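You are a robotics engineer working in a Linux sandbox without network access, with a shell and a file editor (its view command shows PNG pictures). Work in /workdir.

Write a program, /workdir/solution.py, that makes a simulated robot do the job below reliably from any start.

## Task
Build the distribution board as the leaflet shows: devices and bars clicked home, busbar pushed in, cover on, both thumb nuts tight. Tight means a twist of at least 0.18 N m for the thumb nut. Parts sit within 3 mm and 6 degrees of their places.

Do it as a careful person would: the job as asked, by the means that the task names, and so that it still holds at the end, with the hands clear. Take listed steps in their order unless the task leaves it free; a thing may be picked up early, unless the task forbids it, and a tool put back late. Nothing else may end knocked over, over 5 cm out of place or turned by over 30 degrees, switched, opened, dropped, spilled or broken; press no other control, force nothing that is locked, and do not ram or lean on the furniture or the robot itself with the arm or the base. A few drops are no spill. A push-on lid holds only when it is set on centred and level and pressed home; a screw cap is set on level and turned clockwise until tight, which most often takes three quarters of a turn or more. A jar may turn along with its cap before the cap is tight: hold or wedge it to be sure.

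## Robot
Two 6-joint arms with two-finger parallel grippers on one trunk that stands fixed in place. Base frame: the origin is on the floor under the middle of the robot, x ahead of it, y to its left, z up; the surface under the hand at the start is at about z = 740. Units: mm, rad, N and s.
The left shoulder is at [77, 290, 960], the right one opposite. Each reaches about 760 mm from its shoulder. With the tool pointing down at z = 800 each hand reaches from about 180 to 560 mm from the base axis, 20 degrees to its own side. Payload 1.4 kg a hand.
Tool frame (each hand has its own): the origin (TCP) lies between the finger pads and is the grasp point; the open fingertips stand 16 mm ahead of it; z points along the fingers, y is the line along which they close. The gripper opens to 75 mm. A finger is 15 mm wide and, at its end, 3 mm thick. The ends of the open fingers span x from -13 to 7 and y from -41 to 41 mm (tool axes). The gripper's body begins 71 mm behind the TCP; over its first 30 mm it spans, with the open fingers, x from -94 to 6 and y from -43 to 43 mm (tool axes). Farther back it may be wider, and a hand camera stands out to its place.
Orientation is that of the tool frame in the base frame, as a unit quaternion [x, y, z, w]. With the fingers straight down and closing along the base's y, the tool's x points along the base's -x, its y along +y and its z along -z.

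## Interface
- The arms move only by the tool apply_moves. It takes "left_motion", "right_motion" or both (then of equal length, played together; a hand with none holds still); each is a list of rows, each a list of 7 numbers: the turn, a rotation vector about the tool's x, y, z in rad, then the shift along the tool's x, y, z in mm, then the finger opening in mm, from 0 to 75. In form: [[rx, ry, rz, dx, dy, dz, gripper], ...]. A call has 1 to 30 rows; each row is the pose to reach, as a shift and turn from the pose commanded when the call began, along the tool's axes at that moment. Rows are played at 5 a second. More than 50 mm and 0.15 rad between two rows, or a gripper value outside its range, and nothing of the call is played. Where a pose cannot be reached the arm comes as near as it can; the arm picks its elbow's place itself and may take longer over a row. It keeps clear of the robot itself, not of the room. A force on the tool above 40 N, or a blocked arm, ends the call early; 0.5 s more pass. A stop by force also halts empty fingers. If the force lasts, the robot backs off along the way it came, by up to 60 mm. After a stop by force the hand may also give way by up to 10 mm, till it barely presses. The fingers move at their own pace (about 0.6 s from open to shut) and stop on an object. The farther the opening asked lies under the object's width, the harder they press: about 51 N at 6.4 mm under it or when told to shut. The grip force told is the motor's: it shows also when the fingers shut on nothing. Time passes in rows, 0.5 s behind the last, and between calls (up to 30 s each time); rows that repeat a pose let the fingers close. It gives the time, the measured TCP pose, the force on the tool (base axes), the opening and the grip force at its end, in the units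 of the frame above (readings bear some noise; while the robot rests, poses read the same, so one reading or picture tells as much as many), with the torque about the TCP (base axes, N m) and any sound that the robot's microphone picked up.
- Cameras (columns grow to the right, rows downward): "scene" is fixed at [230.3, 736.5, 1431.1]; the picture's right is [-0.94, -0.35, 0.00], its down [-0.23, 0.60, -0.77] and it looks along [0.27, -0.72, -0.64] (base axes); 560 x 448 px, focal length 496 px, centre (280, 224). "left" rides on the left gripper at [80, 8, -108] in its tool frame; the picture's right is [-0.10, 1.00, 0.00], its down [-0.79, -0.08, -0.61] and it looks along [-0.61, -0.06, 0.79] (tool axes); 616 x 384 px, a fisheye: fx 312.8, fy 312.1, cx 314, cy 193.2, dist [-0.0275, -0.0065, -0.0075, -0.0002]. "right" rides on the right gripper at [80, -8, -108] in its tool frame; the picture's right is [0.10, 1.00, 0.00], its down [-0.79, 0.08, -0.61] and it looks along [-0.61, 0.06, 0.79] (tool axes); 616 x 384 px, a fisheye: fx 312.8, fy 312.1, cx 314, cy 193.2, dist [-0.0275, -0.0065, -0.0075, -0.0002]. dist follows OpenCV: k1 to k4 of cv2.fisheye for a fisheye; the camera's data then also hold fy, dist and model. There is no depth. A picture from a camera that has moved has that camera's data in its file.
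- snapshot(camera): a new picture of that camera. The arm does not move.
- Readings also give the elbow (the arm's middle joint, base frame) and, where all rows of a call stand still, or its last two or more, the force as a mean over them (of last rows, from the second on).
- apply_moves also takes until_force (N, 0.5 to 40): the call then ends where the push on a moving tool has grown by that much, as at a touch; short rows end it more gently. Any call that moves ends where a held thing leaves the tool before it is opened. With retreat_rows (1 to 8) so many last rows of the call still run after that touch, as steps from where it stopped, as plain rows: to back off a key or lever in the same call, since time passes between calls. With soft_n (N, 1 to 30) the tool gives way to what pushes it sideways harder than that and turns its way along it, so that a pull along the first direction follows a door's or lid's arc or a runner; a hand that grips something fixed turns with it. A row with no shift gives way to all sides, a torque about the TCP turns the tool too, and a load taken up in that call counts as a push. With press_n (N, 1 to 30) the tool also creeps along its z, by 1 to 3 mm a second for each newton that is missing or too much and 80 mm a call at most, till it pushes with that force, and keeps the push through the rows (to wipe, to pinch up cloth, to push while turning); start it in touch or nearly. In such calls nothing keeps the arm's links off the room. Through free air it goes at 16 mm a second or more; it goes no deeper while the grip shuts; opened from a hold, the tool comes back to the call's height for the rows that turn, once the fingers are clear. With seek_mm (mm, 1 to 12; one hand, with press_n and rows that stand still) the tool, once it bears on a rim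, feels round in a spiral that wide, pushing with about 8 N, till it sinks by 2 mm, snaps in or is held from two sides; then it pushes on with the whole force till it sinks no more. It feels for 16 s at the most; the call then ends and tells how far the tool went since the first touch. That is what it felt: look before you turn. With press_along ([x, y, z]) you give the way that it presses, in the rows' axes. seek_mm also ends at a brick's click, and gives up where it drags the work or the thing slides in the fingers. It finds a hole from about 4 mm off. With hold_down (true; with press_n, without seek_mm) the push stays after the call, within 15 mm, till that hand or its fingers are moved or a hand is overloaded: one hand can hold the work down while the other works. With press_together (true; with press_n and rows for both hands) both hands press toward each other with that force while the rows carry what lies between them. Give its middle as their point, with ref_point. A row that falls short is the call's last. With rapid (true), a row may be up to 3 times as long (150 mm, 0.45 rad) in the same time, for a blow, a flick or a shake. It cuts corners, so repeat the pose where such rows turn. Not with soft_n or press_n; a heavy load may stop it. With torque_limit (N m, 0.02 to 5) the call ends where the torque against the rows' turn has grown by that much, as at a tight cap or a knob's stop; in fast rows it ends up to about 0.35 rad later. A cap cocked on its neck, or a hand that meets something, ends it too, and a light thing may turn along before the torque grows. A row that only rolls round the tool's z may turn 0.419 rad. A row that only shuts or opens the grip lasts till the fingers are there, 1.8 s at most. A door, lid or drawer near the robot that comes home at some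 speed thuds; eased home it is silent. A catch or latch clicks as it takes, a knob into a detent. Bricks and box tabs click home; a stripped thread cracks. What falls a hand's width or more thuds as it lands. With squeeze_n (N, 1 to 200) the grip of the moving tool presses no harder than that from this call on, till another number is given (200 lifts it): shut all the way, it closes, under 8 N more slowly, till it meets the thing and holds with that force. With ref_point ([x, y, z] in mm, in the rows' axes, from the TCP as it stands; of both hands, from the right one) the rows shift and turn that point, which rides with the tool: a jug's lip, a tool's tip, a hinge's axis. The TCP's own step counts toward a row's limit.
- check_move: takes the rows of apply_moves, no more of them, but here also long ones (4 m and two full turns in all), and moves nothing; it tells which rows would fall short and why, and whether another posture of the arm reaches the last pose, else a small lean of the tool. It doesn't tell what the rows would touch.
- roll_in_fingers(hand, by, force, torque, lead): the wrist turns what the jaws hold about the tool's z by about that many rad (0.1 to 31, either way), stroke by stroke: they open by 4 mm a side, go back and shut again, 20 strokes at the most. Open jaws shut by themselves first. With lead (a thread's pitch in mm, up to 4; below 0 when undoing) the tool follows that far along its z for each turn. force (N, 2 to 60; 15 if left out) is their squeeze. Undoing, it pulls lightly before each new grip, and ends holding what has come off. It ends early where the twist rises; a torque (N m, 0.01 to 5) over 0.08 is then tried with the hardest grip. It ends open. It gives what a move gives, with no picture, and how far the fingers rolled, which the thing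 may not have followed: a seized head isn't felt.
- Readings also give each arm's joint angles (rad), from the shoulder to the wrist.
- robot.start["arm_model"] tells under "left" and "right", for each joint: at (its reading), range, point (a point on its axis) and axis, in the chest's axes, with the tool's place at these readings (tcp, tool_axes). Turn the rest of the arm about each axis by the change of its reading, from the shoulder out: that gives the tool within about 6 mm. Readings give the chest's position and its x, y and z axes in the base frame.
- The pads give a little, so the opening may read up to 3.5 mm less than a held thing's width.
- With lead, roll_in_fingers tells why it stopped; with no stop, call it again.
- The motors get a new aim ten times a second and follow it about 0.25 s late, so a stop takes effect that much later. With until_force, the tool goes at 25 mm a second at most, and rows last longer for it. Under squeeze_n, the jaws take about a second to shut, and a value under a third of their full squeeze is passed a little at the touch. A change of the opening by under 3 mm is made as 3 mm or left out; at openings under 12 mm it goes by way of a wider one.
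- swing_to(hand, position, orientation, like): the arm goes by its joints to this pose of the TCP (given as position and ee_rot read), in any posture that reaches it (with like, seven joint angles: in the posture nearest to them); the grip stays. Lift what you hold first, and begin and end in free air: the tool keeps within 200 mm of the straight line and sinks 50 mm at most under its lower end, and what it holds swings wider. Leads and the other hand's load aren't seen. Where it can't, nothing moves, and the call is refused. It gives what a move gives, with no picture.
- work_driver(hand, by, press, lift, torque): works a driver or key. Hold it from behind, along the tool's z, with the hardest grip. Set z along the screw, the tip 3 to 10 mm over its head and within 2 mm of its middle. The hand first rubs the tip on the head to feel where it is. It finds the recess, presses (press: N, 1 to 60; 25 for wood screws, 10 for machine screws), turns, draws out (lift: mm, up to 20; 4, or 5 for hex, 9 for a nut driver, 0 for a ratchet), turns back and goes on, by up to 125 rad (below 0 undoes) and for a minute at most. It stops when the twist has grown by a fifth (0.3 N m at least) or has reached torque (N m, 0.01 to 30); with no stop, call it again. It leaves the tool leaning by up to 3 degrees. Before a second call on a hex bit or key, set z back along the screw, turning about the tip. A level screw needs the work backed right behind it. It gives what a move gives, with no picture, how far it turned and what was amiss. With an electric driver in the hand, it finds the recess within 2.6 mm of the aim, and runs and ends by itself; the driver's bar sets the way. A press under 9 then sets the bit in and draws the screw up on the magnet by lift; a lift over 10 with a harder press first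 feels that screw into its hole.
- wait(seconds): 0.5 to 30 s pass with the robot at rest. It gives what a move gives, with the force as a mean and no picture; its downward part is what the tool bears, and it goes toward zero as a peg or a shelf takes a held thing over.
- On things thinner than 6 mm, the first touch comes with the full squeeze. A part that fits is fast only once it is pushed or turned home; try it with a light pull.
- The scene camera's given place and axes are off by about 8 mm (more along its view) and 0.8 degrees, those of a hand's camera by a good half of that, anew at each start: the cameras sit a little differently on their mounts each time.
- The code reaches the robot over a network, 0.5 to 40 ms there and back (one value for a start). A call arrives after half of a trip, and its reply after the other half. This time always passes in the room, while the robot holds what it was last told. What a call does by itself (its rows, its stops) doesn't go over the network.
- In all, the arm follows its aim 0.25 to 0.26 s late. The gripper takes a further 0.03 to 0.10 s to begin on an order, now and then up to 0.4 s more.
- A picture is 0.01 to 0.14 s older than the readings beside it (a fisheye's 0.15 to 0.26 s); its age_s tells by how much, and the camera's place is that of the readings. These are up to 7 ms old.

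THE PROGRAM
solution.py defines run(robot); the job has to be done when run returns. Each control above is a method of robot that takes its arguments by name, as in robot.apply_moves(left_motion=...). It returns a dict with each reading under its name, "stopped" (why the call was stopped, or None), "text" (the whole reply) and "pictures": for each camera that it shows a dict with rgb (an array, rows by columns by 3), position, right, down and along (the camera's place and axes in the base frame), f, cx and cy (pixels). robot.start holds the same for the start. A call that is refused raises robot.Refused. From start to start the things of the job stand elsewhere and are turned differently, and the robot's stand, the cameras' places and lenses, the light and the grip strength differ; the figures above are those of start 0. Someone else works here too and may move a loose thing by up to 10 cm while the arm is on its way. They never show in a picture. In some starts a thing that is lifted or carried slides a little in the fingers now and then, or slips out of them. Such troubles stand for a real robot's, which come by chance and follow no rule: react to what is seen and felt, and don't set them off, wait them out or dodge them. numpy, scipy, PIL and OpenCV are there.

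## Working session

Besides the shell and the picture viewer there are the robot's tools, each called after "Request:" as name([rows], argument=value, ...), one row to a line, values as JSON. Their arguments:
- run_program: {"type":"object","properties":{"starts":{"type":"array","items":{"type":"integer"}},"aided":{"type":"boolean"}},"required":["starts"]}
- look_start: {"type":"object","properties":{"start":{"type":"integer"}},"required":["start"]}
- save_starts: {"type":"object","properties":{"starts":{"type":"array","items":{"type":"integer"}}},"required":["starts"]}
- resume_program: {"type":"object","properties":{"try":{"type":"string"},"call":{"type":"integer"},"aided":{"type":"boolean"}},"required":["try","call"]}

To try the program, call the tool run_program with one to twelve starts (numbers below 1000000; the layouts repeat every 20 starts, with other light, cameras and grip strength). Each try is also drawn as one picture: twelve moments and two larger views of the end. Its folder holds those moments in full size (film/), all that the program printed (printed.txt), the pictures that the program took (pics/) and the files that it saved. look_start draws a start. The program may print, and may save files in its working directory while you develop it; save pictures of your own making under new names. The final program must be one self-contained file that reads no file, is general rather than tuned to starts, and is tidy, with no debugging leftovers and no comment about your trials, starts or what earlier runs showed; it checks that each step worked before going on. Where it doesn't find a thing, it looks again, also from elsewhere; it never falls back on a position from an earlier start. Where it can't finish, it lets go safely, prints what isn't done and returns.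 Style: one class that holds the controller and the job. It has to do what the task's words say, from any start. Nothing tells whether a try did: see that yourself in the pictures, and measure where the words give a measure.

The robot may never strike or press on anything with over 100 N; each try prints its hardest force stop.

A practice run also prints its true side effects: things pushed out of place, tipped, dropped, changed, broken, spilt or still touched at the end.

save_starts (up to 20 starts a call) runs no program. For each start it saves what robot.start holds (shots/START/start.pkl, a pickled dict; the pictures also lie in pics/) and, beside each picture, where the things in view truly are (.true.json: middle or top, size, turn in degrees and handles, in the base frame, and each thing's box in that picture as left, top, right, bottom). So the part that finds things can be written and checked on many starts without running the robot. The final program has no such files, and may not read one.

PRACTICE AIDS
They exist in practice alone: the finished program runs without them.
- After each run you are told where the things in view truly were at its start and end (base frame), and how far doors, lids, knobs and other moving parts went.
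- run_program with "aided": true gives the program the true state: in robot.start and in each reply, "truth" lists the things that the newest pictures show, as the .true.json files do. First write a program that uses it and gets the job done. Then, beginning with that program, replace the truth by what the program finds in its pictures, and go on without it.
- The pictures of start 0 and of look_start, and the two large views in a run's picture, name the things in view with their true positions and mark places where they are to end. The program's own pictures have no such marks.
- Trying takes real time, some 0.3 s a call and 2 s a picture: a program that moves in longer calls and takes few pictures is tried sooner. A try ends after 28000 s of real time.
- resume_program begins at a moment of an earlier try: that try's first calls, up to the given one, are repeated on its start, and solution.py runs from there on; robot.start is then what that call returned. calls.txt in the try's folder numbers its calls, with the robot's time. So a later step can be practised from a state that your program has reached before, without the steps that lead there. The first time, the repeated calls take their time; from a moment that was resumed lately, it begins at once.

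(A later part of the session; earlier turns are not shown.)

```bash
cd /workdir && cat src/c_vision.py src/d_arm.py
```

```text
# ---------------------------------------------------------------- the gripper, in the tool frame

FINGER_FRONT = 6.5
FINGER = np.array([[16, -4.5, 2.2], [14, -6.5, 3.0], [2, -17.3, 5.1], [-10, -25.2, 7.2], [-46, -50.5, 22.0],
                   [-52, -58, 23.0], [-65, -92, 23.5]])  # sections: z, rear x, thickness
PAD_GIVE = 2.1  # how far shut fingers press into each other


def finger_sections(opening, side):
    return np.array([[(x, side * (opening / 2 + y), z) for x in (rear, FINGER_FRONT) for y in (0, thick)]
                     for z, rear, thick in FINGER])


def gripper_mask(lens, mount, opening):
    """Pixels that show neither the gripper nor the dark rim of the lens."""
    hidden = np.zeros(lens.size[::-1], np.uint8)
    lumps = [[(x, y + d, z) for x in (-90, -40, 0) for d in (0, 11) for z in (-62, -100)] for y in range(-44, 44, 11)]
    lumps.append([(x, y - opening / 2, z) for x in (-12, 7) for y in (-23, 0, 36) for z in (-58, -75)])
    for side in (-1, 1):
        sections = finger_sections(opening, side)
        lumps += [np.vstack(pair) for pair in zip(sections, sections[1:])]
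    for lump in lumps:
        pixels = project(lens, carry(inverse(mount), lump))
        cv2.fillConvexPoly(hidden, cv2.convexHull(np.round(pixels).astype(np.int32)), 1)
    rim = np.ones_like(hidden)
    cv2.circle(rim, tuple(int(c) for c in lens.centre), int(lens.focal[0] * 0.985), 0, -1)
    return cv2.dilate(hidden | rim, np.ones((5, 5), np.uint8), borderValue=1) == 0


# ---------------------------------------------------------------- colours and edges


def tones(rgb):
    """Log brightness and two log colour ratios."""
    red, green, blue = np.moveaxis(np.log(np.asarray(rgb, np.float32) + 14), -1, 0)
    return np.stack([(red + green + blue) / 3, 2 * (red - green), 1.2 * (red + green - 2 * blue) / 2], -1)


EDGE_WEIGHT = 0.3  # neighbouring samples of an edge err alike, so each counts little
PAINT_TONES = tones([COLOURS[name] for name in PAINTS])


def sample(image, pixels):
    pixels = np.asarray(pixels, np.float32)
    flat = pixels.reshape(-1, 2)
    padded = np.vstack([flat, np.zeros((-len(flat) % 1024, 2), np.float32)]).reshape(-1, 1024, 2)
    values = cv2.remap(image, padded, None, cv2.INTER_LINEAR, borderMode=cv2.BORDER_REPLICATE)
    return values.reshape(padded.size // 2, -1)[:len(flat)].reshape(pixels.shape[:-1] + image.shape[2:])


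def in_sight(view, pixels):
    column, row = np.round(np.moveaxis(pixels, -1, 0)).astype(int)
    return view.clear[np.clip(row, 0, view.clear.shape[0] - 1), np.clip(column, 0, view.clear.shape[1] - 1)]


def cast_scene(scene, directions):
    """Like cast, for a list of (shape, pose in the camera's frame); rays that miss get the table's paint."""
    count = len(directions)
    reach, paint, normal = np.full(count, np.inf), np.zeros(count, int), np.zeros((count, 3))
    owner = np.full(count, -1)
    for index, (form, pose) in enumerate(scene):
        middle = carry(pose, (form.low + form.high) / 2)
        aimed = np.flatnonzero(np.linalg.norm(np.cross(directions, middle), axis=1)
                               < np.linalg.norm(form.high - form.low) / 2)
        if len(aimed):
            near, colour, facing = cast(form, pose, directions[aimed])
            first = near < reach[aimed]
            rows = aimed[first]
            reach[rows], paint[rows], normal[rows], owner[rows] = near[first], colour[first], facing[first], index
    return reach, paint, normal, owner


def visible_edges(view, form, pose, others=(), spacing=3.0):
    """The edge samples of a shape that the view should show, with the contrast to expect across them."""
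    points = carry(pose, form.points)
    pixels = project(view.lens, points)
    ahead = project(view.lens, points + form.tangents @ pose[:3, :3].T) - pixels
    length = np.linalg.norm(ahead, axis=1)
    across = unit(ahead)[:, ::-1] * (1, -1)
    keep = np.flatnonzero(in_sight(view, pixels) & (length * np.linalg.norm(points, axis=1) > 90))
    offsets = np.array([-2.2, -0.3, 0.3, 2.2])
    cells = np.c_[np.round(pixels[keep] / spacing), form.source[keep]].astype(int)
    keep = keep[np.unique(cells @ np.array([1, 1 << 10, 1 << 20, 1 << 28, 1 << 31]), return_index=True)[1]]
    if not len(keep):
        return Record(index=keep, across=np.zeros((0, 2)), contrast=np.zeros((0, 3)), trust=np.zeros(0))
    probes = pixels[keep, None] + offsets[:, None] * across[keep, None]
    reach, paint, normal, owner = (v.reshape(len(keep), 4, *v.shape[1:]) for v in
                                   cast_scene([(form, pose), *others], rays(view.lens, probes).reshape(-1, 3)))
    distance = np.linalg.norm(points[keep], axis=1)

    def alike(i, j):
        return (paint[:, i] == paint[:, j]) & ((normal[:, i] * normal[:, j]).sum(1) > 0.7) & (owner[:, i] == owner[:, j])

    close = np.abs(reach[:, 1:3] - distance[:, None]) < 0.012 * distance[:, None] + 0.5
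    shown = close.any(1) & (reach[:, 1:3].min(1) > 0.975 * distance - 1) & ~alike(1, 2)
    painted = paint[:, 1] != paint[:, 2]
    wide = np.where(painted, (paint[:, 0] == paint[:, 1]) & (paint[:, 2] == paint[:, 3]), alike(0, 1) & alike(2, 3))
    shown &= wide & in_sight(view, probes).all(1)
    contrast = PAINT_TONES[paint[:, 2]] - PAINT_TONES[paint[:, 1]]
    trust = np.where(np.linalg.norm(contrast, axis=1) > 0.3, 1.0, 0.5)
    return Record(index=keep[shown], across=across[keep[shown]], contrast=contrast[shown], trust=trust[shown])


def edge_strength(step, contrast):
    """How well changes of tone fit the expected contrasts."""
    light, hue = contrast[..., 0], np.linalg.norm(contrast[..., 1:], axis=-1)
    along = (step[..., 1:] * unit(contrast[..., 1:])).sum(-1)
    bright = np.where(np.abs(light) > 0.6, np.maximum(step[..., 0] * np.sign(light), 0),
                      np.abs(step[..., 0]) * np.where(hue > 0.45, 0.5, 0.8))
    return np.where(hue > 0.45, np.maximum(along + np.minimum(bright, np.maximum(3 * along + 0.1, 0)), 0),
                    bright * np.exp(-np.linalg.norm(step[..., 1:], axis=-1) ** 2 / (0.1 + 2 * hue + bright) ** 2))


def find_edges(view, pixels, across, contrast, reach):
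    """Offsets along the normals to the best fitting edges of the picture, and their strengths from 0 to 1."""
    steps = np.arange(-reach - 1.5, reach + 1.6, 0.5)
    line = pixels[:, None] + steps[:, None] * across[:, None]
    along = across[:, None, ::-1] * (1.2, -1.2)
    profile = (sample(view.smooth, line) + sample(view.smooth, line + along) + sample(view.smooth, line - along)) / 3
    tone = tones(profile)
    strength = edge_strength(tone[:, 4:] - tone[:, :-4], contrast[:, None]) * in_sight(view, line[:, 2:-2])
    steps = steps[3:-3]
    peak = (strength[:, 1:-1] >= strength[:, :-2]) & (strength[:, 1:-1] > strength[:, 2:])
    merit = peak * strength[:, 1:-1] / (strength[:, 1:-1] + 0.25) * np.exp(-0.5 * (steps / reach) ** 2)
    best, rows = merit.argmax(1), np.arange(len(pixels))
    found = strength[rows, best + 1] * (merit[rows, best] > 0)
    # The place of the edge is taken from the plain colours, where blur is symmetric.
    change = profile[:, 4:] - profile[:, :-4]
    slope = np.maximum((change * unit(change[rows, best + 1])[:, None]).sum(-1), 0)
    window = np.clip(best[:, None] + 1 + np.arange(-3, 4), 0, slope.shape[1] - 1)
    weight = slope[rows[:, None], window]
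    weight = np.maximum(weight - 0.5 * weight.max(1, keepdims=True), 0) + 1e-6
    offset = (weight * (window - 1)).sum(1) / weight.sum(1) * 0.5 + steps[0]
    return offset, found ** 2 / (found ** 2 + 0.08 ** 2)


def pixel_slopes(lens, points, across):
    """Change of the pixels along their normals per shift (mm) and turn (rad) of points in the camera's frame."""
    here = project(lens, points)
    slide = np.stack([((project(lens, points + 0.05 * axis) - here) * across).sum(1) / 0.05 for axis in (X, Y, Z)], 1)
    return np.c_[slide, np.cross(points, slide)]


def adjoint(pose):
    """Turns a small shift and turn in a pose's own frame into one in the outer frame."""
    matrix = np.kron(np.eye(2), pose[:3, :3])
    matrix[:3, 3:] = np.cross(pose[:3, 3], pose[:3, :3].T).T
    return matrix


def edge_terms(view, form, pose, edges, reach):
    """Slopes (per step in the shape's own frame), offsets and weights that pull a shape onto the picture's edges."""
    if len(edges.index) < 3:
        return np.zeros((0, 6)), np.zeros(0), np.zeros(0)
    points = carry(pose, form.points[edges.index])
    offset, strength = find_edges(view, project(view.lens, points), edges.across, edges.contrast, reach)
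    return pixel_slopes(view.lens, points, edges.across) @ adjoint(pose), offset, strength * edges.trust


def robust(miss, scale):
    return 1 / (1 + (miss / scale) ** 2) ** 2


def firmness(frame_in_shape, millimetres, degrees):
    """How firmly a shape's pose is known, from its spreads along and about the axes of some frame."""
    weights = np.r_[np.broadcast_to(millimetres, 3), np.radians(np.broadcast_to(degrees, 3))] ** -2.0
    change = adjoint(inverse(frame_in_shape))
    return (change.T * weights) @ change


def fit_pose(views, form, pose, reaches, others=(), firm=None, expected=None):
    """Pulls a shape onto the edges of some pictures, against a firmness that holds it to an expected pose.
    Also tells how many of its edges were found, and how firmly they fix it."""
    firm = firmness(np.eye(4), 30, 10) if firm is None else firm
    for reach in reaches:
        terms, wanted = [], 10
        for view in views:
            into = inverse(view.camera)
            edges = visible_edges(view, form, into @ pose, [(other, into @ place) for other, place in others])
            terms.append(edge_terms(view, form, into @ pose, edges, reach))
            wanted += edges.trust.sum()
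        slopes, offsets, weights = (np.concatenate(column) for column in zip(*terms))
        back = np.zeros(6) if expected is None else untwist(inverse(pose) @ expected)
        step = np.zeros(6)
        for widen in (1.5, 1.5, 1, 1, 1):
            pull = weights * robust(slopes @ step - offsets, widen * max(reach / 2, 0.8))
            sharpness = EDGE_WEIGHT * (slopes.T * pull) @ slopes + firm
            step = np.linalg.solve(sharpness, EDGE_WEIGHT * (slopes.T * pull) @ offsets + firm @ back)
        pose = pose @ twist(step)
    return Record(pose=pose, score=pull.sum() / wanted, count=wanted, firm=sharpness)


def finger_outline(opening):
    """Points on the outline of the fingers as their camera sees it, with its direction and outward side."""
    opening = opening if opening > 1 else -PAD_GIVE
    depths = np.arange(15.0, -44, -2)
    rear, thick = (np.interp(-depths, -FINGER[:, 0], FINGER[:, column]) for column in (1, 2))
    samples = []
    for side in (-1, 1):
        lines = [(np.c_[0 * depths + FINGER_FRONT, side * (opening / 2 + thick), depths], side * Y)]
        if opening > 40:
            lines.append((np.c_[rear, 0 * depths + side * opening / 2, depths][1:], -X))
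        for line, outward in lines:
            samples += [(p, t, outward) for p, t in zip(line, unit(np.gradient(line, axis=0)))]
        samples += [((FINGER_FRONT, side * (opening / 2 + 1.1), FINGER[0, 0]), Y, Z)] * 4
    return np.array(samples).transpose(1, 0, 2)


def fit_mount(views, nominal):
    """The camera's true place on the tool, from the outline of the fingers in its pictures."""
    prior = np.diag(np.array([5, 5, 8, 0.008, 0.008, 0.008]) ** -2.0)
    tool = inverse(nominal)
    for reach in (24, 20, 14, 10, 6, 4, 3, 2, 2):
        terms = []
        for view in views:
            points, tangents, outward = finger_outline(view.opening)
            pixels, ahead, beyond = (project(view.lens, carry(tool, points + 0.1 * d)) for d in (0, tangents, outward))
            across = unit(ahead - pixels)[:, ::-1] * (1, -1)
            across *= np.sign(dot(beyond - pixels, across))[:, None]
            terms.append((pixel_slopes(view.lens, carry(tool, points), across),
                          *find_edges(view, pixels, across, np.tile(X, (len(points), 1)), reach)))
        slopes, offsets, weights = (np.concatenate(column) for column in zip(*terms))
        step = np.zeros(6)
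        for _ in range(5):
            pull = weights * robust(slopes @ step - offsets, max(reach / 2, 0.8))
            step = np.linalg.solve((slopes.T * pull) @ slopes + prior,
                                   (slopes.T * pull) @ offsets - prior @ untwist(tool @ nominal))
        tool = twist(step) @ tool
    return inverse(tool), pull.mean()


def rough_board_poses(view):
    """Likely poses of the board, from where the picture shows grey amid the table's colour."""
    tone = tones(view.smooth)
    warmth = np.clip((tone[..., 1] + tone[..., 2] - 0.45) / 0.25, -1, 1).astype(np.float32)
    ring = np.array([(x, y) for x in np.linspace(-1, 1, 13) for y in (-1, 1)]
                    + [(x, y) for x in (-1, 1) for y in np.linspace(-0.75, 0.75, 6)])
    points = np.vstack([np.c_[ring * (142, 77), 0 * ring[:, 0]], np.c_[ring * (160, 95), 0 * ring[:, 0] - PLATE]])
    places = np.array([(x, y, TABLE_TOP + PLATE) for x in range(380, 620, 6) for y in range(-220, 140, 6)])
    found = []
    for yaw in range(-114, -64, 3):
        pixels = project(view.lens, carry(inverse(view.camera), carry(turn(Z, yaw), points) + places[:, None]))
        score = (sample(warmth, pixels) * in_sight(view, pixels)) @ np.repeat((-1, 1), len(ring))
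        found.append((score.max(), shift(*places[score.argmax()]) @ turn(Z, yaw)))
    return [pose for _, pose in sorted(found, key=lambda entry: -entry[0])[:3]]
# ---------------------------------------------------------------- the arm
# Its angles are: heading, shoulder, elbow, wrist pitch, wrist sway and roll.

JOINTS = [0, 1, 3, 4, 5, 6]
STIFFNESS = np.array([80e3, 80e3, 80e3, 10e3, 10e3, 10e3])  # N mm per rad
# How far the readings may be off: joint offsets, sag of shoulder, pitch and sway, the arm's foot, the tool.
ERROR_SPREAD = np.r_[np.radians([1.0, 0.7, 0.7, 4.0, 1.5, 4.0, 0.4, 0.9, 0.7]),
                     4.0, 4.0, 4.0, np.radians([0.5, 0.5, 0.01]), 1.5, 1.5, 2.0, np.radians([0.5, 0.5, 0.5])]


def chain_of(model, chest):
    """The measures and angle limits of an arm from the robot's model of it."""
    point, axis = np.array(model["point"])[JOINTS] + chest, np.array(model["axis"])[JOINTS]
    tool = frame(np.transpose(model["tool_axes"]), model["tcp"] + chest)
    wrist = point[5] + axis[5] * (axis[5] @ (point[4] - point[5]))
    chain = Record(foot=np.r_[point[0, :2], point[1, 2]], lead=np.linalg.norm((point[1] - point[0])[:2]),
                   links=np.linalg.norm(np.diff([*point[1:4], wrist], axis=0), axis=1),
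                   wrist=carry(inverse(tool), wrist))
    angles = angles_of(chain, tool)
    nudged = tool_pose(chain, angles + 0.01 * np.eye(6))
    sense = np.sign((untwist(nudged @ inverse(tool))[:, 3:] * axis).sum(1))
    travel = np.array(model["range"])[JOINTS] - np.array(model["at"])[JOINTS, None]
    chain.limits = np.sort(angles[:, None] + sense[:, None] * travel).T
    return chain


def joint_points(chain, angles):
    """Places of shoulder, elbow, pitch joint and wrist."""
    heading, slopes = angles[..., :1], np.cumsum(angles[..., 1:4], -1)[..., None]
    outward = np.cos(heading) * X + np.sin(heading) * Y
    links = chain.links[:, None] * (np.sin(slopes) * outward[..., None, :] + np.cos(slopes) * Z)
    return np.cumsum(np.concatenate([(chain.foot + chain.lead * outward)[..., None, :], links], -2), -2)


def tool_pose(chain, angles):
    points = joint_points(chain, angles)
    heading, sway, roll = angles[..., :1], angles[..., 4:5], angles[..., 5:]
    side, link = np.cos(heading) * Y - np.sin(heading) * X, unit(points[..., 3, :] - points[..., 2, :])
    back, ahead = np.cross(side, link), np.cos(sway) * link + np.sin(sway) * side
    front = np.cos(roll) * back + np.sin(roll) * np.cross(ahead, back)
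    pose = np.zeros(angles.shape[:-1] + (4, 4)) + np.eye(4)
    pose[..., :3, :3] = np.stack([front, np.cross(ahead, front), ahead], -1)
    pose[..., :3, 3] = points[..., 3, :] - pose[..., :3, :3] @ chain.wrist
    return pose


def angles_of(chain, pose):
    """The inverse of tool_pose; out of reach the arm comes out stretched."""
    wrist = pose[..., :3, :3] @ chain.wrist + pose[..., :3, 3] - chain.foot
    front, ahead = pose[..., :3, 0], pose[..., :3, 2]
    outward = unit(wrist * (1, 1, 0))
    side = np.cross(Z, outward)
    link = unit(ahead - dot(ahead, side)[..., None] * side)
    joint = wrist - chain.links[2] * link
    far, high, (upper, fore) = dot(joint, outward) - chain.lead, joint[..., 2], chain.links[:2]
    elbow = np.arccos(np.clip((far ** 2 + high ** 2 - upper ** 2 - fore ** 2) / (2 * upper * fore), -1, 1))
    shoulder = np.arctan2(far, high) - np.arctan2(fore * np.sin(elbow), upper + fore * np.cos(elbow))
    pitch = np.pi - np.arctan2(dot(link, outward), -link[..., 2]) - shoulder - elbow
    back = np.cross(side, link)
    return np.stack([np.arctan2(outward[..., 1], outward[..., 0]), shoulder, elbow, pitch,
                     np.arcsin(dot(ahead, side)), np.arctan2(dot(front, np.cross(ahead, back)), dot(front, back))], -1)


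def slack(chain, angles):
    """Radians to the nearest joint limit; a nearly stretched elbow counts as one."""
    room = np.minimum(angles - chain.limits[0], chain.limits[1] - angles).min(-1)
    return np.minimum(room, angles[..., 2] - 0.3)


def joint_errors(errors, angles):
    loads = np.sin([angles[..., 1] - 0.6, angles[..., 1:4].sum(-1), angles[..., 4]])
    return errors[:6] + np.moveaxis(loads, 0, -1) * errors[6:9] @ np.eye(6)[[1, 3, 4]]


def foot_error(chain, errors):
    return shift(*chain.foot) @ twist(errors[9:15]) @ shift(*-chain.foot)


def true_pose(chain, errors, angles):
    """Where the tool really is when the motors read these angles."""
    return foot_error(chain, errors) @ tool_pose(chain, angles + joint_errors(errors, angles)) @ twist(errors[15:])


def motor_angles(chain, errors, pose):
    """The inverse of true_pose."""
    angles = angles_of(chain, inverse(foot_error(chain, errors)) @ pose @ inverse(twist(errors[15:])))
    return angles - joint_errors(errors, angles - joint_errors(errors, angles))


def aim_beyond(chain, errors, angles, point, force):
    """How far the soft motors must aim beyond some angles for a point of the tool to exert a force."""
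    points = true_pose(chain, errors, angles + 1e-4 * np.eye(7, 6)) @ np.r_[point, 1]
    return (points[:6] - points[6])[:, :3] / 1e-4 @ force / STIFFNESS


def calibrate(arms, board):
    """Fits both arms' errors to their sightings of the board, and returns the board's pose."""
    size = len(ERROR_SPREAD)
    for _ in range(4):
        matrix = np.diag(np.r_[1e-4, 1e-4, 1, np.tile(ERROR_SPREAD ** -2, len(arms))])
        pull = -np.concatenate([np.zeros(3)] + [arm.errors / ERROR_SPREAD ** 2 for arm in arms])
        for number, arm in enumerate(arms):
            if not arm.sightings:
                continue
            angles, seen, whiten = (np.array(column) for column in zip(*arm.sightings))

            def misses(errors, pose):
                steps = untwist(inverse(pose) @ true_pose(arm.chain, errors, angles) @ arm.mount @ seen)
                return (whiten @ steps[..., None])[..., 0]

            miss = misses(arm.errors, board)
            slopes = np.stack([misses(arm.errors, board @ twist(step)) - miss for step in 1e-4 * np.eye(6)[[0, 1, 5]]]
                              + [misses(arm.errors + step, board) - miss for step in 1e-4 * np.eye(size)], -1) / 1e-4
            weighted = slopes / np.sqrt(1 + dot(miss, miss) / 25)[:, None, None]
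            rows = np.r_[0:3, 3 + number * size + np.arange(size)]
            matrix[np.ix_(rows, rows)] += np.einsum("nki,nkj->ij", weighted, slopes)
            pull[rows] -= np.einsum("nki,nk->i", weighted, miss)
        step = np.linalg.solve(matrix, pull)
        board = board @ twist([step[0], step[1], 0, 0, 0, step[2]])
        for arm, change in zip(arms, step[3:].reshape(-1, size)):
            arm.errors = arm.errors + change
    return board


# ---------------------------------------------------------------- keeping clear of things

HOVER = 45.0  # how far the fingers stand back from a grip for the last look
SPARE = 10.0  # how much wider than a part the fingers open


@functools.cache
def finger_balls(opening):
    """Points (x, y, z, 0) on both fingers."""
    depths = np.r_[16:-12:-4.0, -14:-66:-8.0]
    rear, thick = (np.interp(-depths, -FINGER[:, 0], FINGER[:, column]) for column in (1, 2))
    return np.array([(x, side * (opening / 2 + y), z, 0) for side in (-1, 1) for z, r, t in zip(depths, rear, thick)
                     for x in np.linspace(r, FINGER_FRONT, 3 + int(-r / 12)) for y in (0, t)])


def hand_balls(camera):
    """Balls (x, y, z, radius) that cover the gripper's body, its motor and the camera."""
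    body = [(x, y, z, 10) for x in np.linspace(-85, -5, 6) for y in np.linspace(-35, 35, 5) for z in (-73, -88)]
    body += [(x, y, -54, 2) for x in (-91, -74) for y in np.linspace(-48, 48, 9)]
    motor = [(-44, 0, z, 32) for z in (-115, -140)]
    return np.array(body + motor + [(87, camera[1], -117, 19)] + [(x, 0, -118, 10) for x in (0, 20, 40, 60)])


def arm_balls(chain, angles):
    """Balls in the base frame that cover the forearm and the wrist."""
    points = joint_points(chain, angles)
    blend = np.array([[0, 1, 0, 0], [0, 0.7, 0.3, 0], [0, 0.45, 0.55, 0], [0, 0.2, 0.8, 0], [0, 0, 1, 0], [0, 0, 0, 1]])
    side = np.cos(angles[0]) * Y - np.sin(angles[0]) * X
    motor = points[3] + 55 * np.cross(unit(points[3] - points[2]), side)
    return np.c_[np.vstack([blend @ points, motor]), [45, 40, 40, 40, 45, 42, 42]]


def carry_balls(pose, balls):
    return np.c_[carry(pose, balls[:, :3]), balls[:, 3]]


def swept(balls):
    """Balls that ride on the tool, along its way to a grip."""
    return np.vstack([balls - (0, 0, back, 0) for back in (0, HOVER / 2, HOVER)])


def solids_of(items):
    """All the solid boxes of some (shape, pose) pairs."""
    return Record(centre=np.vstack([carry(pose, form.centre[form.solid]) for form, pose in items]),
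                  axes=np.vstack([pose[:3, :3] @ form.axes[form.solid] for form, pose in items]),
                  half=np.vstack([form.half[form.solid] for form, _ in items]))


def clearance(solids, balls, enough=25.0):
    """The least gap between balls and solids, if it is less than enough."""
    low, high = (balls[:, :3] - balls[:, 3:]).min(0), (balls[:, :3] + balls[:, 3:]).max(0)
    extent = (np.abs(solids.axes) @ solids.half[..., None])[..., 0] + enough
    near = ((solids.centre + extent > low) & (solids.centre - extent < high)).all(1)
    if not near.any():
        return enough
    nearby = Record(centre=solids.centre[near], axes=solids.axes[near], half=solids.half[near])
    return min(enough, (gaps(nearby, balls[:, :3]) - balls[:, 3:]).min())


# ---------------------------------------------------------------- ways to hold a part

PAD = np.array([-1.0, 0, 9])  # the middle of a fingertip's pad
TIP = np.array([1.0, 0, 16])
PAD_POINTS = np.array([(x, 0, z) for z in np.arange(15.0, -12, -2) for x in np.arange(6.0, -26, -2)
                       if x > np.interp(-z, -FINGER[:, 0], FINGER[:, 1])])


def grips_of(sort):
    """Tool poses in a part's frame that hold it, with their widths and a cost that grows as the pads touch less."""
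    grips = []
    own = solids_of([(sort.form, np.eye(4))])
    for axis, width, places in sort.holds:
        ahead = -X if axis[2] else -Z
        square = frame(np.c_[np.cross(axis, ahead), axis, ahead], (0, 0, 0))
        balls = swept(np.vstack([finger_balls(width + SPARE), hand_balls((0, 0, 0))]))
        for place, pitch, flip in itertools.product(places, range(-180, 180, 5), (0, 180)):
            pose = shift(*place) @ turn(axis, pitch) @ square @ turn(Z, flip) @ shift(*-PAD)
            if min((stance @ pose)[2, 2] for stance in sort.stances) > -0.4:
                continue
            touch = min((gaps(own, carry(pose, PAD_POINTS + side * (width / 2 - 1) * Y)).min(1) < 0).sum()
                        for side in (-1, 1))
            room = clearance(own, carry_balls(pose, balls), SPARE / 2) if touch >= 10 else 0
            if room > 1.5:
                grips.append((pose, width, (25 / touch) ** 2 + (3 / room) ** 3))
    poses, widths, costs = (np.array(column) for column in zip(*grips))
    return Record(poses=poses, widths=widths, costs=costs)


def penalty(room, least, easy):
    """A cost that is 1 where there is easy room, and endless where there is less than the least."""
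    return np.where(room > least, (easy / np.maximum(room, least)) ** 2, np.inf)
```

```bash
cd /workdir && cat src/o_plan.py src/p_handle.py src/r_job.py
```

```text
    # ---- planning how to take a part and where to put it

    def reach_costs(self, arm, tools):
        """The cost of taking up tool poses and of leaving them upward or backward."""
        room = [slack(arm.chain, motor_angles(arm.chain, arm.errors, pose))
                for pose in (tools, shift(z=30) @ tools, tools @ shift(z=-HOVER))]
        costs = penalty(np.min(room, 0), 0.05, 0.12)
        for other, tool in self.mishaps:
            if other is arm:
                alike = (tools[..., :3, :3] * tool[:3, :3]).sum((-1, -2)) > 2.8
                costs = costs + 5 * alike * (np.linalg.norm(tools[..., :3, 3] - tool[:3, 3], axis=-1) < 50)
        return costs

    def room_cost(self, arm, tool, width, solids, spare=SPARE):
        """The cost of the nearness of other things to the hand and the arm at a grip."""
        balls = np.vstack([finger_balls(width), swept(finger_balls(min(width + spare, 75)))])
        fingers = clearance(solids, carry_balls(tool, balls), 8)
        if fingers < 1:
            return np.inf
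        body = self.gap(arm, motor_angles(arm.chain, arm.errors, tool), solids, swept(arm.balls))
        return penalty(fingers, 1, 2) + penalty(body, 4, 8)

    def holding_cost(self, arm, tool, width, solids):
        return self.reach_costs(arm, tool) + self.room_cost(arm, tool, width, solids)

    def table_cost(self, tool, width):
        """Like room_cost, on a bare table."""
        fingers, body = ((balls[:, :3] @ tool[2, :3] - balls[:, 3]).min() + tool[2, 3] - TABLE_TOP
                         for balls in (finger_balls(width), self.arms[0].balls))
        return penalty(min(fingers, 8), 1, 2) + penalty(min(body, 25), 4, 8)

    def grip_costs(self, sort, pose, solids, skew=0):
        """For each arm and each grip, the cost of holding a part so at a pose."""
        sort.grips = sort.grips or grips_of(sort)
        tools = skewed(pose @ sort.grips.poses, skew)
        costs = np.array([self.reach_costs(arm, tools) for arm in self.arms])
        costs[:, (tools[:, 2, 2] > -0.4) | (np.abs(tools[:, 2, 1]) > 0.3)] = np.inf
        for side, number in np.argwhere(np.isfinite(costs)):
            costs[side, number] += self.room_cost(self.arms[side], tools[number], sort.grips.widths[number], solids)
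        return costs

    def free_places(self, part, shunned):
        """Poses on the table, well clear of all else, in which a part may be set down, and the rough cost of each grip there."""
        sort, grips = part.sort, part.sort.grips
        radius = np.linalg.norm(sort.form.high - sort.form.low) / 2
        spots = np.array(list(itertools.product(range(280, 620, 20), range(-500, 501, 20), [TABLE_TOP + 4])), float)
        room = gaps(solids_of([self.leaflet, (TRUNK, np.eye(4))] + self.things(without=part)), spots).min(1)
        room = np.minimum(room, 600 - np.abs(spots[:, 1]))
        for other in shunned:
            room = np.minimum(room, np.linalg.norm(spots - middle_of(other), axis=1) - 100)
        merit = np.where(room > radius + 12, np.minimum(room - radius, 70) - 0.06 * np.abs(spots[:, 1]), -np.inf)
        chosen = []
        while np.isfinite(merit.max()) and len(chosen) < 14:
            chosen.append(spots[merit.argmax()])
            merit[np.linalg.norm(spots - chosen[-1], axis=1) < 75] = -np.inf
        sites = np.array([shift(x, y, TABLE_TOP) @ turn(Z, yaw) for x, y, _ in chosen for yaw in range(0, 360, 20)])
        places, costs = [], []
        for stance in sort.stances:
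            if chosen and (stance[2, 2] > 0.9 or stance[2, :3] @ part.pose[2, :3] > 0.9):
                stance = shift(*-carry(stance, sort.middle)[:2]) @ stance
                bare = np.array([self.table_cost(sites[0] @ stance @ pose, width) for pose, width in zip(grips.poses, grips.widths)])
                axes = (stance @ grips.poses)[:, 2]
                usable = np.isfinite(bare) & (axes[:, 2] < -0.4) & (np.abs(axes[:, 1]) < 0.3)
                tools = sites[:, None] @ (stance @ grips.poses[usable] @ shift(z=-15))
                places.append(sites @ stance)
                costs.append(np.full((len(sites), 2, len(bare)), np.inf))
                for side, arm in enumerate(self.arms):
                    room = slack(arm.chain, angles_of(arm.chain, tools) - arm.errors[:6])
                    costs[-1][:, side, usable] = penalty(room, 0.15, 0.2) + bare[usable]
        return (np.concatenate(places), np.concatenate(costs)) if chosen else ([], [])

    def plan(self, part, seat, aside=False, shunned=()):
        """The next move that brings a part toward its seat: an arm, a grip and maybe a place to set it down on the way."""
        sort, solids = part.sort, self.obstacles(without=part)
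        firsts = [self.grip_costs(sort, part.pose, solids)]
        if firsts[0].min() > 3:
            firsts += [self.grip_costs(sort, part.pose, solids, skew) + (skew / 10) ** 2 + np.where(sort.grips.widths > 46, np.inf, 0)
                       for skew in SKEWS[1:]]
        first = np.min(firsts, 0) + sort.grips.costs
        grips, twins = sort.grips, [seat @ twin for twin in sort.twins]
        lasts = np.array([self.grip_costs(sort, self.board @ twin, self.obstacles(part, self.mounted_before(sort, seat)))
                          for twin in twins])
        last = lasts.min(0) + (400 if sort is NUT else 4) * (1 - grips.poses[:, :3, 2] @ sort.entry.way)

        def move(costs, place=None):
            side, number = np.unravel_index(costs.argmin(), costs.shape)
            return Record(arm=self.arms[side], grip=grips.poses[number], width=grips.widths[number], place=place,
                          seat=twins[lasts[:, side, number].argmin()], cost=costs.min(), taking=first[side, number],
                          skew=SKEWS[np.argmin([costs[side, number] for costs in firsts])])

        direct = move(first + last + (np.inf if aside else 0))
        if direct.cost <= first.min() + last.min() + REGRIP:
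            return direct
        places, between = self.free_places(part, shunned)
        checked = set()
        for _ in range(300 if len(places) else 0):
            resting = (between + last + grips.costs).min((1, 2)) + REGRIP
            onward = np.minimum(last, (between + resting[:, None, None]).min(0)) + grips.costs
            totals = first + between + (between + onward).min((1, 2))[:, None, None] + REGRIP
            if totals.min() >= direct.cost:
                break
            chosen = np.unravel_index(totals.argmin(), totals.shape)
            spot = chosen[0]
            unchecked = {chosen, (spot, *np.unravel_index((between[spot] + onward).argmin(), first.shape))} - checked
            if not unchecked:
                return move(totals[spot], places[spot])
            for _, side, number in unchecked:
                arm, tool = self.arms[side], places[spot] @ grips.poses[number]
                exact = self.holding_cost(arm, tool, grips.widths[number], solids)
                if exact > between[spot, side, number] + 1:
                    alike = (grips.poses[:, :3, :3] * grips.poses[number, :3, :3]).sum((1, 2)) > 2.95
                    between[spot, side, alike] = np.maximum(between[spot, side, alike], exact)
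                between[spot, side, number] = exact
            checked |= unchecked
        return direct

    def mounted_before(self, sort, seat):
        """The parts that the board holds when it is a seat's turn."""
        count = [step[1] is seat for step in LEAFLET].index(True)
        return self.mounted + [Record(sort=sort, seat=seat) for sort, seat in LEAFLET[len(self.mounted):count]]

    def in_the_way(self, part):
        """The loose parts that must go for a part to be taken most easily."""
        costs = self.grip_costs(part.sort, part.pose, solids_of(self.furniture() + self.fixtures())) + part.sort.grips.costs
        near = [(other, solids_of([(other.sort.form, other.pose)])) for other in self.loose
                if other is not part and np.linalg.norm(middle_of(other) - middle_of(part)) < 280]
        best = Record(cost=np.inf, parts=[])
        for side, number in np.transpose(np.unravel_index(costs.argsort(None), costs.shape)):
            if costs[side, number] >= best.cost:
                break
            tool, width = part.pose @ part.sort.grips.poses[number], part.sort.grips.widths[number]
            parts = [other for other, solids in near if self.room_cost(self.arms[side], tool, width, solids) > 2.5]
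            best = min(best, Record(cost=costs[side, number] + 2 * REGRIP * len(parts), parts=parts), key=lambda way: way.cost)
        return best.parts

    # ---- handling parts

    def best_fit(self, views, form, expected, starts, others, firm, enough):
        """Fits a shape from one start after another, till one of them shows enough of its edges."""
        best = Record(score=-1)
        for start in starts:
            best = max(best, fit_pose(views, form, start, (14, 10, 7, 5, 3, 2), others, firm, expected), key=lambda fit: fit.score)
            if best.score > enough:
                break
        return best

    def refit(self, part, views):
        """Fits a loose part to some views; one that rests on the table is kept level with it."""
        pose = grounded(part.sort, part.pose)
        resting = np.less(apart(pose, part.pose), (5, 8)).all()
        pose = pose if resting else part.pose
        spreads = ((15, 15, 1.5), (0.3, 0.3, 10)) if resting else (6, 5)
        firm = firmness(inverse(pose) @ shift(*carry(pose, part.sort.middle)), *spreads)
        starts = [shift(x, y) @ pose for x, y in itertools.product((0, -8, 8), repeat=2)]
        return self.best_fit(views, part.sort.form, pose, starts, self.things(without=part), firm, 0.55)

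    def check_grip(self, view):
        """Finds how the part sits in the fingers."""
        arm = view.arm
        slides = [np.eye(4), shift(z=6), shift(x=6), shift(x=-6)] + [turn(Y, degrees) for degrees in (-10, 10, -22, 22)]
        starts = [self.tool(arm) @ shift(*PAD) @ slide @ shift(*-PAD) @ inverse(arm.grip) for slide in slides]
        firm = firmness(arm.grip @ shift(*PAD), (4, 0.4, 4), (1, 6, 1))
        fit = self.best_fit([view], arm.held.sort.form, starts[0], starts, self.things(), firm, 0.5)
        self.log("grip", fit.score, fit.count, untwist(inverse(arm.grip) @ inverse(fit.pose) @ self.tool(arm)) * [1, 1, 1, 57, 57, 57])  # dev
        arm.grip = inverse(fit.pose) @ self.tool(arm)

    def holding(self, arm):
        """Tells whether a hand still holds its part; if not, that part counts as lost."""
        if arm.held and not -5 < self.read(arm, "width") - arm.width < 2.5:
            self.log("LOST", arm.held.sort.name, self.read(arm, "width"), arm.width)  # dev
            part, tool = arm.held, self.tool(arm)
            self.let_go(arm)
            self.lose(part)
            self.mishaps.append((arm, tool))
        return arm.held is not None

    def lose(self, part):
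        self.loose = [other for other in self.loose if other is not part]
        self.missing.append(part)

    def pick(self, part, move):
        """Takes a loose part; tells whether it is held."""
        arm = move.arm
        planned = skewed(part.pose @ move.grip, move.skew)
        if not self.travel(arm, self.posture(arm, planned @ shift(z=-HOVER)), min(move.width + SPARE, 75)):
            self.mishaps.append((arm, planned))
            return False
        fit = self.refit(part, [self.snap(arm)])
        self.log("refit", part.sort.name, fit.score, fit.count, fit.pose[:3, 3] - part.pose[:3, 3], apart(fit.pose, part.pose)[1])  # dev
        if fit.score < 0.3:
            self.mishaps.append((arm, planned))
            self.lose(part)
            return False
        part.pose = fit.pose
        tool = skewed(part.pose @ move.grip, move.skew)
        cost = self.holding_cost(arm, tool, move.width, self.obstacles(without=part))
        if cost > move.taking + 3 or np.greater(apart(tool, planned), (16, 10)).any():
            self.log("REPLAN", cost, move.taking)  # dev
            return False
        arrived = (self.settle(arm, tool @ shift(z=-22), 1.6) and np.linalg.norm(self.servo(arm, tool @ shift(z=-8))) < 9
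                   and self.settle(arm, tool, 1.2, tries=3))
        if not arrived:
            self.log("BLOCKED PICK")  # dev
            self.mishaps.append((arm, planned))
            self.glide(arm, tool @ shift(z=-HOVER))
            return False
        off = untwist(inverse(tool) @ self.tool(arm))
        self.hold(arm, 2, 0)
        self.hold(arm, 2)
        arm.held, arm.grip, arm.width = part, move.grip @ twist(off * (1, 0, 1, 0, 1, 0)), move.width
        self.loose = [other for other in self.loose if other is not part]
        if self.holding(arm):
            self.glide(arm, shift(z=18) @ self.pose(arm))
        return self.holding(arm)

    def let_go(self, arm):
        """Eases off, opens the fingers and draws them back."""
        part, arm.held = arm.held, None
        part.pose, arm.grip = self.pose(arm), np.eye(4)
        self.aim_at(arm, self.angles(arm) + 0.5 * arm.trim, 25.0)
        tool = self.tool(arm)
        self.hold(arm, 2, min(max(arm.width, self.read(arm, "width")) + SPARE, 75))
        self.glide(arm, tool @ shift(z=-HOVER), 14.0)

    def set_down(self, arm, place):
        """Stands the held part on the table; tells whether the hand is free."""
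        part = arm.held
        arrived = self.travel(arm, self.posture(arm, shift(z=20) @ place))
        if self.holding(arm) and arrived:
            self.check_grip(self.snap(arm))
        if not (arm.held and arrived and np.isfinite(self.holding_cost(arm, shift(z=4) @ place @ arm.grip, arm.width, self.obstacles()))):
            self.mishaps.append((arm, place @ arm.grip))
            return arm.held is None
        self.settle(arm, shift(z=7) @ place, 2.0)
        self.push(arm, shift(z=-2) @ place, -3 * Z)
        self.log("down", untwist(inverse(place) @ self.pose(arm)) * [1, 1, 1, 57, 57, 57])  # dev
        if self.holding(arm):
            self.let_go(arm)
            self.loose.append(part)
            part.pose = grounded(part.sort, part.pose)
            if apart(part.pose, place)[1] > 15:
                self.lose(part)
        return True

    def put_back(self, arm):
        """Sets the held part down wherever that is easiest, tilted if it has turned too far in the fingers."""
        part, solids = arm.held, self.obstacles()
        level = self.free_places(part, ())[0]
        tilted = DOWN @ inverse(arm.grip)
        tilted = shift(*-carry(tilted, part.sort.middle)[:2], -carry(tilted, part.sort.form.corners)[..., 2].min()) @ tilted
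        places = np.concatenate([level, [shift(*carry(place, part.sort.middle)[:2], TABLE_TOP) @ turn(Z, 40 * k) @ tilted
                                         for k, place in enumerate(level)]])
        tools = places @ arm.grip
        costs = (self.reach_costs(arm, tools) + np.linalg.norm(tools[:, :3, 3] - self.tool(arm)[:3, 3], axis=1) / 200
                 + np.repeat((0, 15), len(level)) + [self.table_cost(tool, arm.width) for tool in tools])
        options = [(costs[k] + self.room_cost(arm, tools[k], arm.width, solids), k) for k in costs.argsort()[:80]]
        return any(self.set_down(arm, places[k]) for cost, k in sorted(options)[:2] if np.isfinite(cost))

    # ---- fitting parts

    def sight_assembly(self, view, others):
        """The pose of the board as one view finds it, which is the most exact for that hand near that place."""
        form = joined([(BOARD, np.eye(4))] + [(part.sort.form, part.seat) for part in self.mounted])
        others = others + [(part.sort.form, part.pose) for part in self.loose]
        fit = fit_pose([view], form, self.board, (10, 7, 5, 3, 2, 2), others, firmness(np.eye(4), 2.5, 0.3), self.board)
        self.log("local board", fit.score, fit.count, untwist(inverse(self.board) @ fit.pose) * [1, 1, 1, 57, 57, 57])  # dev
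        return fit.pose

    def before(self, sort, seat, distance, aside=0.0):
        """The pose on the board of a part that is on its way into a seat."""
        return shift(*aside * sort.entry.aside - distance * sort.entry.way) @ seat

    def stand_by(self, arm, seat):
        """The posture in which a held part waits near its seat for the last look."""
        sort, solids, balls = arm.held.sort, self.obstacles(), self.riding_balls(arm, ())
        postures = [self.posture(arm, self.board @ self.before(sort, seat, sort.entry.lead + extra, aside))
                    for extra, aside in ((5, 14), (5, 9), (17, 14), (17, 9), (32, 9))]
        return max(postures, key=lambda angles: min(self.gap(arm, angles, solids, balls), 9, 200 * slack(arm.chain, angles)))

    def ease_in(self, arm, board, seat):
        """Creeps up to a seat, and enters it only once the part is in line."""
        sort = arm.held.sort
        way, depth = board[:3, :3] @ sort.entry.way, sort.entry.depth
        self.settle(arm, board @ self.before(sort, seat, sort.entry.lead, 5), 1.5, tries=4)
        for distance in np.arange(sort.entry.lead - 5, depth + 7, -5):
            self.servo(arm, board @ self.before(sort, seat, distance, 5))
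        distance = depth + 6.0
        while distance > depth - 4:
            miss = self.servo(arm, board @ self.before(sort, seat, distance, 0.3))
            distance -= 2.2 if np.linalg.norm(np.cross(miss, way)) < 0.9 or distance < depth + 1 else 0.6
        for distance in np.arange(distance - 2, 0, -5):
            self.servo(arm, board @ self.before(sort, seat, distance))

    def drive(self, arm, pose, way, forces, point=(0, 0, 0)):
        """Pushes harder and harder till something clicks, then eases off; tells whether it did."""
        clicks = self.clicks
        for force in forces:
            whole = self.push(arm, pose, force * way, point)
            self.log("PUSH", force, untwist(inverse(pose) @ self.pose(arm)) * [1, 1, 1, 57, 57, 57])  # dev
            if self.clicks > clicks or not whole:
                break
        self.push(arm, pose, 2 * way, point)
        return self.clicks > clicks

    def inspect(self, arm, part, seat):
        """Looks at a part that should be in its seat; tells whether it is, and the board's pose."""
        view = self.snap(arm)
        board = self.sight_assembly(view, [(part.sort.form, self.board @ seat)])
        others = [(form, board @ inverse(self.board) @ pose) for form, pose in self.fixtures()]
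        starts = [board @ self.before(part.sort, seat, distance) for distance in (0, 5, part.sort.entry.depth)]
        fit = self.best_fit([view], part.sort.form, starts[0], starts, others, firmness(np.eye(4), 4, 3), 0.5)
        self.log("INSPECT", part.sort.name, fit.score, fit.count, untwist(inverse(board @ seat) @ fit.pose) * [1, 1, 1, 57, 57, 57])  # dev
        part.pose = self.board @ inverse(board) @ fit.pose
        return fit.score > 0.25 and np.less(apart(fit.pose, board @ seat), (3.2, 5)).all(), board

    def press_home(self, part, seat, board):
        """Presses a part that lies in its seat with shut fingers; tells whether it clicked."""
        way, spot = board[:3, :3] @ part.sort.entry.way, carry(board @ seat, part.sort.entry.button)
        tools = np.array([shift(*spot) @ turn(Z, heading) @ turn(Y, lean) @ turn(Z, roll - heading) @ DOWN @ shift(*-TIP)
                          for lean in range(0, 60, 5) for heading in range(0, 360, 15) for roll in range(0, 360, 15)])
        slant = tools[:, :3, 2] @ way
        costs = np.array([self.reach_costs(arm, tools) + np.where(slant > 0.6, 25 * (1 - slant), np.inf) for arm in self.arms])
        solids = solids_of(self.furniture() + self.things() + [(part.sort.form, self.board @ seat)])
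        back, best = shift(*-5 * way), Record(cost=np.inf)
        for side, number in np.transpose(np.unravel_index(costs.argsort(None)[:1500], costs.shape)):
            if costs[side, number] >= best.cost - 0.5:
                break
            arm, tool = self.arms[side], self.board @ inverse(board) @ back @ tools[number]
            cost = costs[side, number] + self.room_cost(arm, tool, 0, solids, spare=0)
            best = min(best, Record(cost=cost, arm=arm, tool=tools[number]), key=lambda option: option.cost)
        self.log("PRESS", best.cost, best.cost < 99 and (best.arm.name, best.tool[:3, 2]))  # dev
        if not np.isfinite(best.cost):
            return False
        arm, tool = best.arm, best.tool
        self.loose.append(part)
        away = shift(*-14 * way) @ tool @ shift(z=-10)
        arrived = self.travel(arm, self.posture(arm, away), 0)
        self.loose.pop()
        if not arrived:
            self.mishaps.append((arm, tool))
            return False
        tool = self.sight_assembly(self.snap(arm), [(part.sort.form, part.pose)]) @ inverse(board) @ tool
        self.settle(arm, back @ tool, 1.0)
        self.servo(arm, tool)
        clicked = self.drive(arm, tool, unit(2 * way + tool[:3, 2]), (6, 14, 20, 24, 28, 32), TIP)
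        self.glide(arm, away)
        return clicked

    def install(self, arm, seat):
        """Brings the held part into a seat; tells whether it is home."""
        part, sort = arm.held, arm.held.sort
        for _ in range(3):
            arrived = self.travel(arm, self.stand_by(arm, seat))
            if not self.holding(arm) or not arrived:
                break
            view = self.snap(arm)
            self.check_grip(view)
            board = self.sight_assembly(view, [(sort.form, self.pose(arm))])
            if clearance(self.obstacles(), carry_balls(self.board @ seat @ arm.grip, np.vstack([arm.balls, finger_balls(arm.width)]))) < -1.5:
                self.log("GRIP WONT DO")  # dev
                break
            self.ease_in(arm, board, seat)
            way = board[:3, :3] @ sort.entry.way
            self.push(arm, board @ seat, 5 * way)
            short = (board @ seat - self.pose(arm))[:3, 3] @ way
            self.log("SHORT", short)  # dev
            self.checkpoint("in", arm=arm, seat=seat, board=board)  # dev
            if sort is NUT:
                return self.screw_on(arm, board, seat)
            forces = (9,) if sort.entry.button is None else (10, 15, 19, 23, 27)
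            clicked = short < 7 and self.drive(arm, board @ seat, way, forces)
            short = (board @ seat - self.pose(arm))[:3, 3] @ way
            self.log("SHORT", short, clicked)  # dev
            if not self.holding(arm):
                break
            if clicked or short < 3.5:
                self.let_go(arm)
                placed, board = self.inspect(arm, part, seat)
                if clicked or placed and (sort.entry.button is None or any(self.press_home(part, seat, board) for _ in range(2))):
                    part.seat = seat
                    self.mounted.append(part)
                    return True
                self.loose.append(part)
                break
            self.glide(arm, board @ self.before(sort, seat, sort.entry.lead + 5, 2))
        self.mishaps.append((arm, self.board @ seat @ arm.grip))
        return False
    # ---- the job

    def seat_of(self, part):
        return next(seat for sort, seat in LEAFLET[len(self.mounted):] if sort is part.sort)

    def advance(self, part, aside=False, shunned=()):
        """Makes one move that brings a part nearer to its seat; tells whether there was any to make."""
        move = self.plan(part, self.seat_of(part), aside, shunned)
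        if not move.taking < 8 and len(shunned) < 2:
            for other in self.in_the_way(part):
                if not any(other is spared for spared in shunned) and self.advance(other, True, (*shunned, part)):
                    return True
        if not np.isfinite(move.cost):
            self.log("NONE", part.sort.name)  # dev
            return False
        self.log_plan(part, move)  # dev
        if self.pick(part, move):
            if move.place is None:
                self.install(move.arm, move.seat)
            else:
                self.set_down(move.arm, move.place)
        return True

    def next_part(self):
        """The part to deal with now: one that the growing assembly would hide, or else the leaflet's next."""
        for part in self.loose:
            if not part.cleared:
                later = self.fixtures(self.mounted_before(part.sort, self.seat_of(part)))
                if self.grip_costs(part.sort, part.pose, solids_of(self.furniture() + later)).min() > 4:
                    return part, True
                part.cleared = True
        wanted = [part for part in self.loose if part.sort is LEAFLET[len(self.mounted)][0]]
        solids = self.obstacles
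        return min(wanted, key=lambda part: self.grip_costs(part.sort, part.pose, solids(part)).min(), default=None), False

    def build(self):
        tries = 0
        while len(self.mounted) < len(LEAFLET) and tries < 16:
            count = len(self.mounted)
            self.checkpoint("step")  # dev
            if not all(any(self.put_back(arm) for _ in range(3)) for arm in self.arms if arm.held):
                break
            self.find_missing()
            part, early = self.next_part()
            if part is None:
                break
            if early:
                self.log("EARLY", part.sort.name)  # dev
                pose = part.pose
                part.cleared = not self.advance(part, True) or apart(pose, part.pose)[0] > 50
            elif not self.advance(part):
                break
            tries = tries + 1 if len(self.mounted) == count else 0
```

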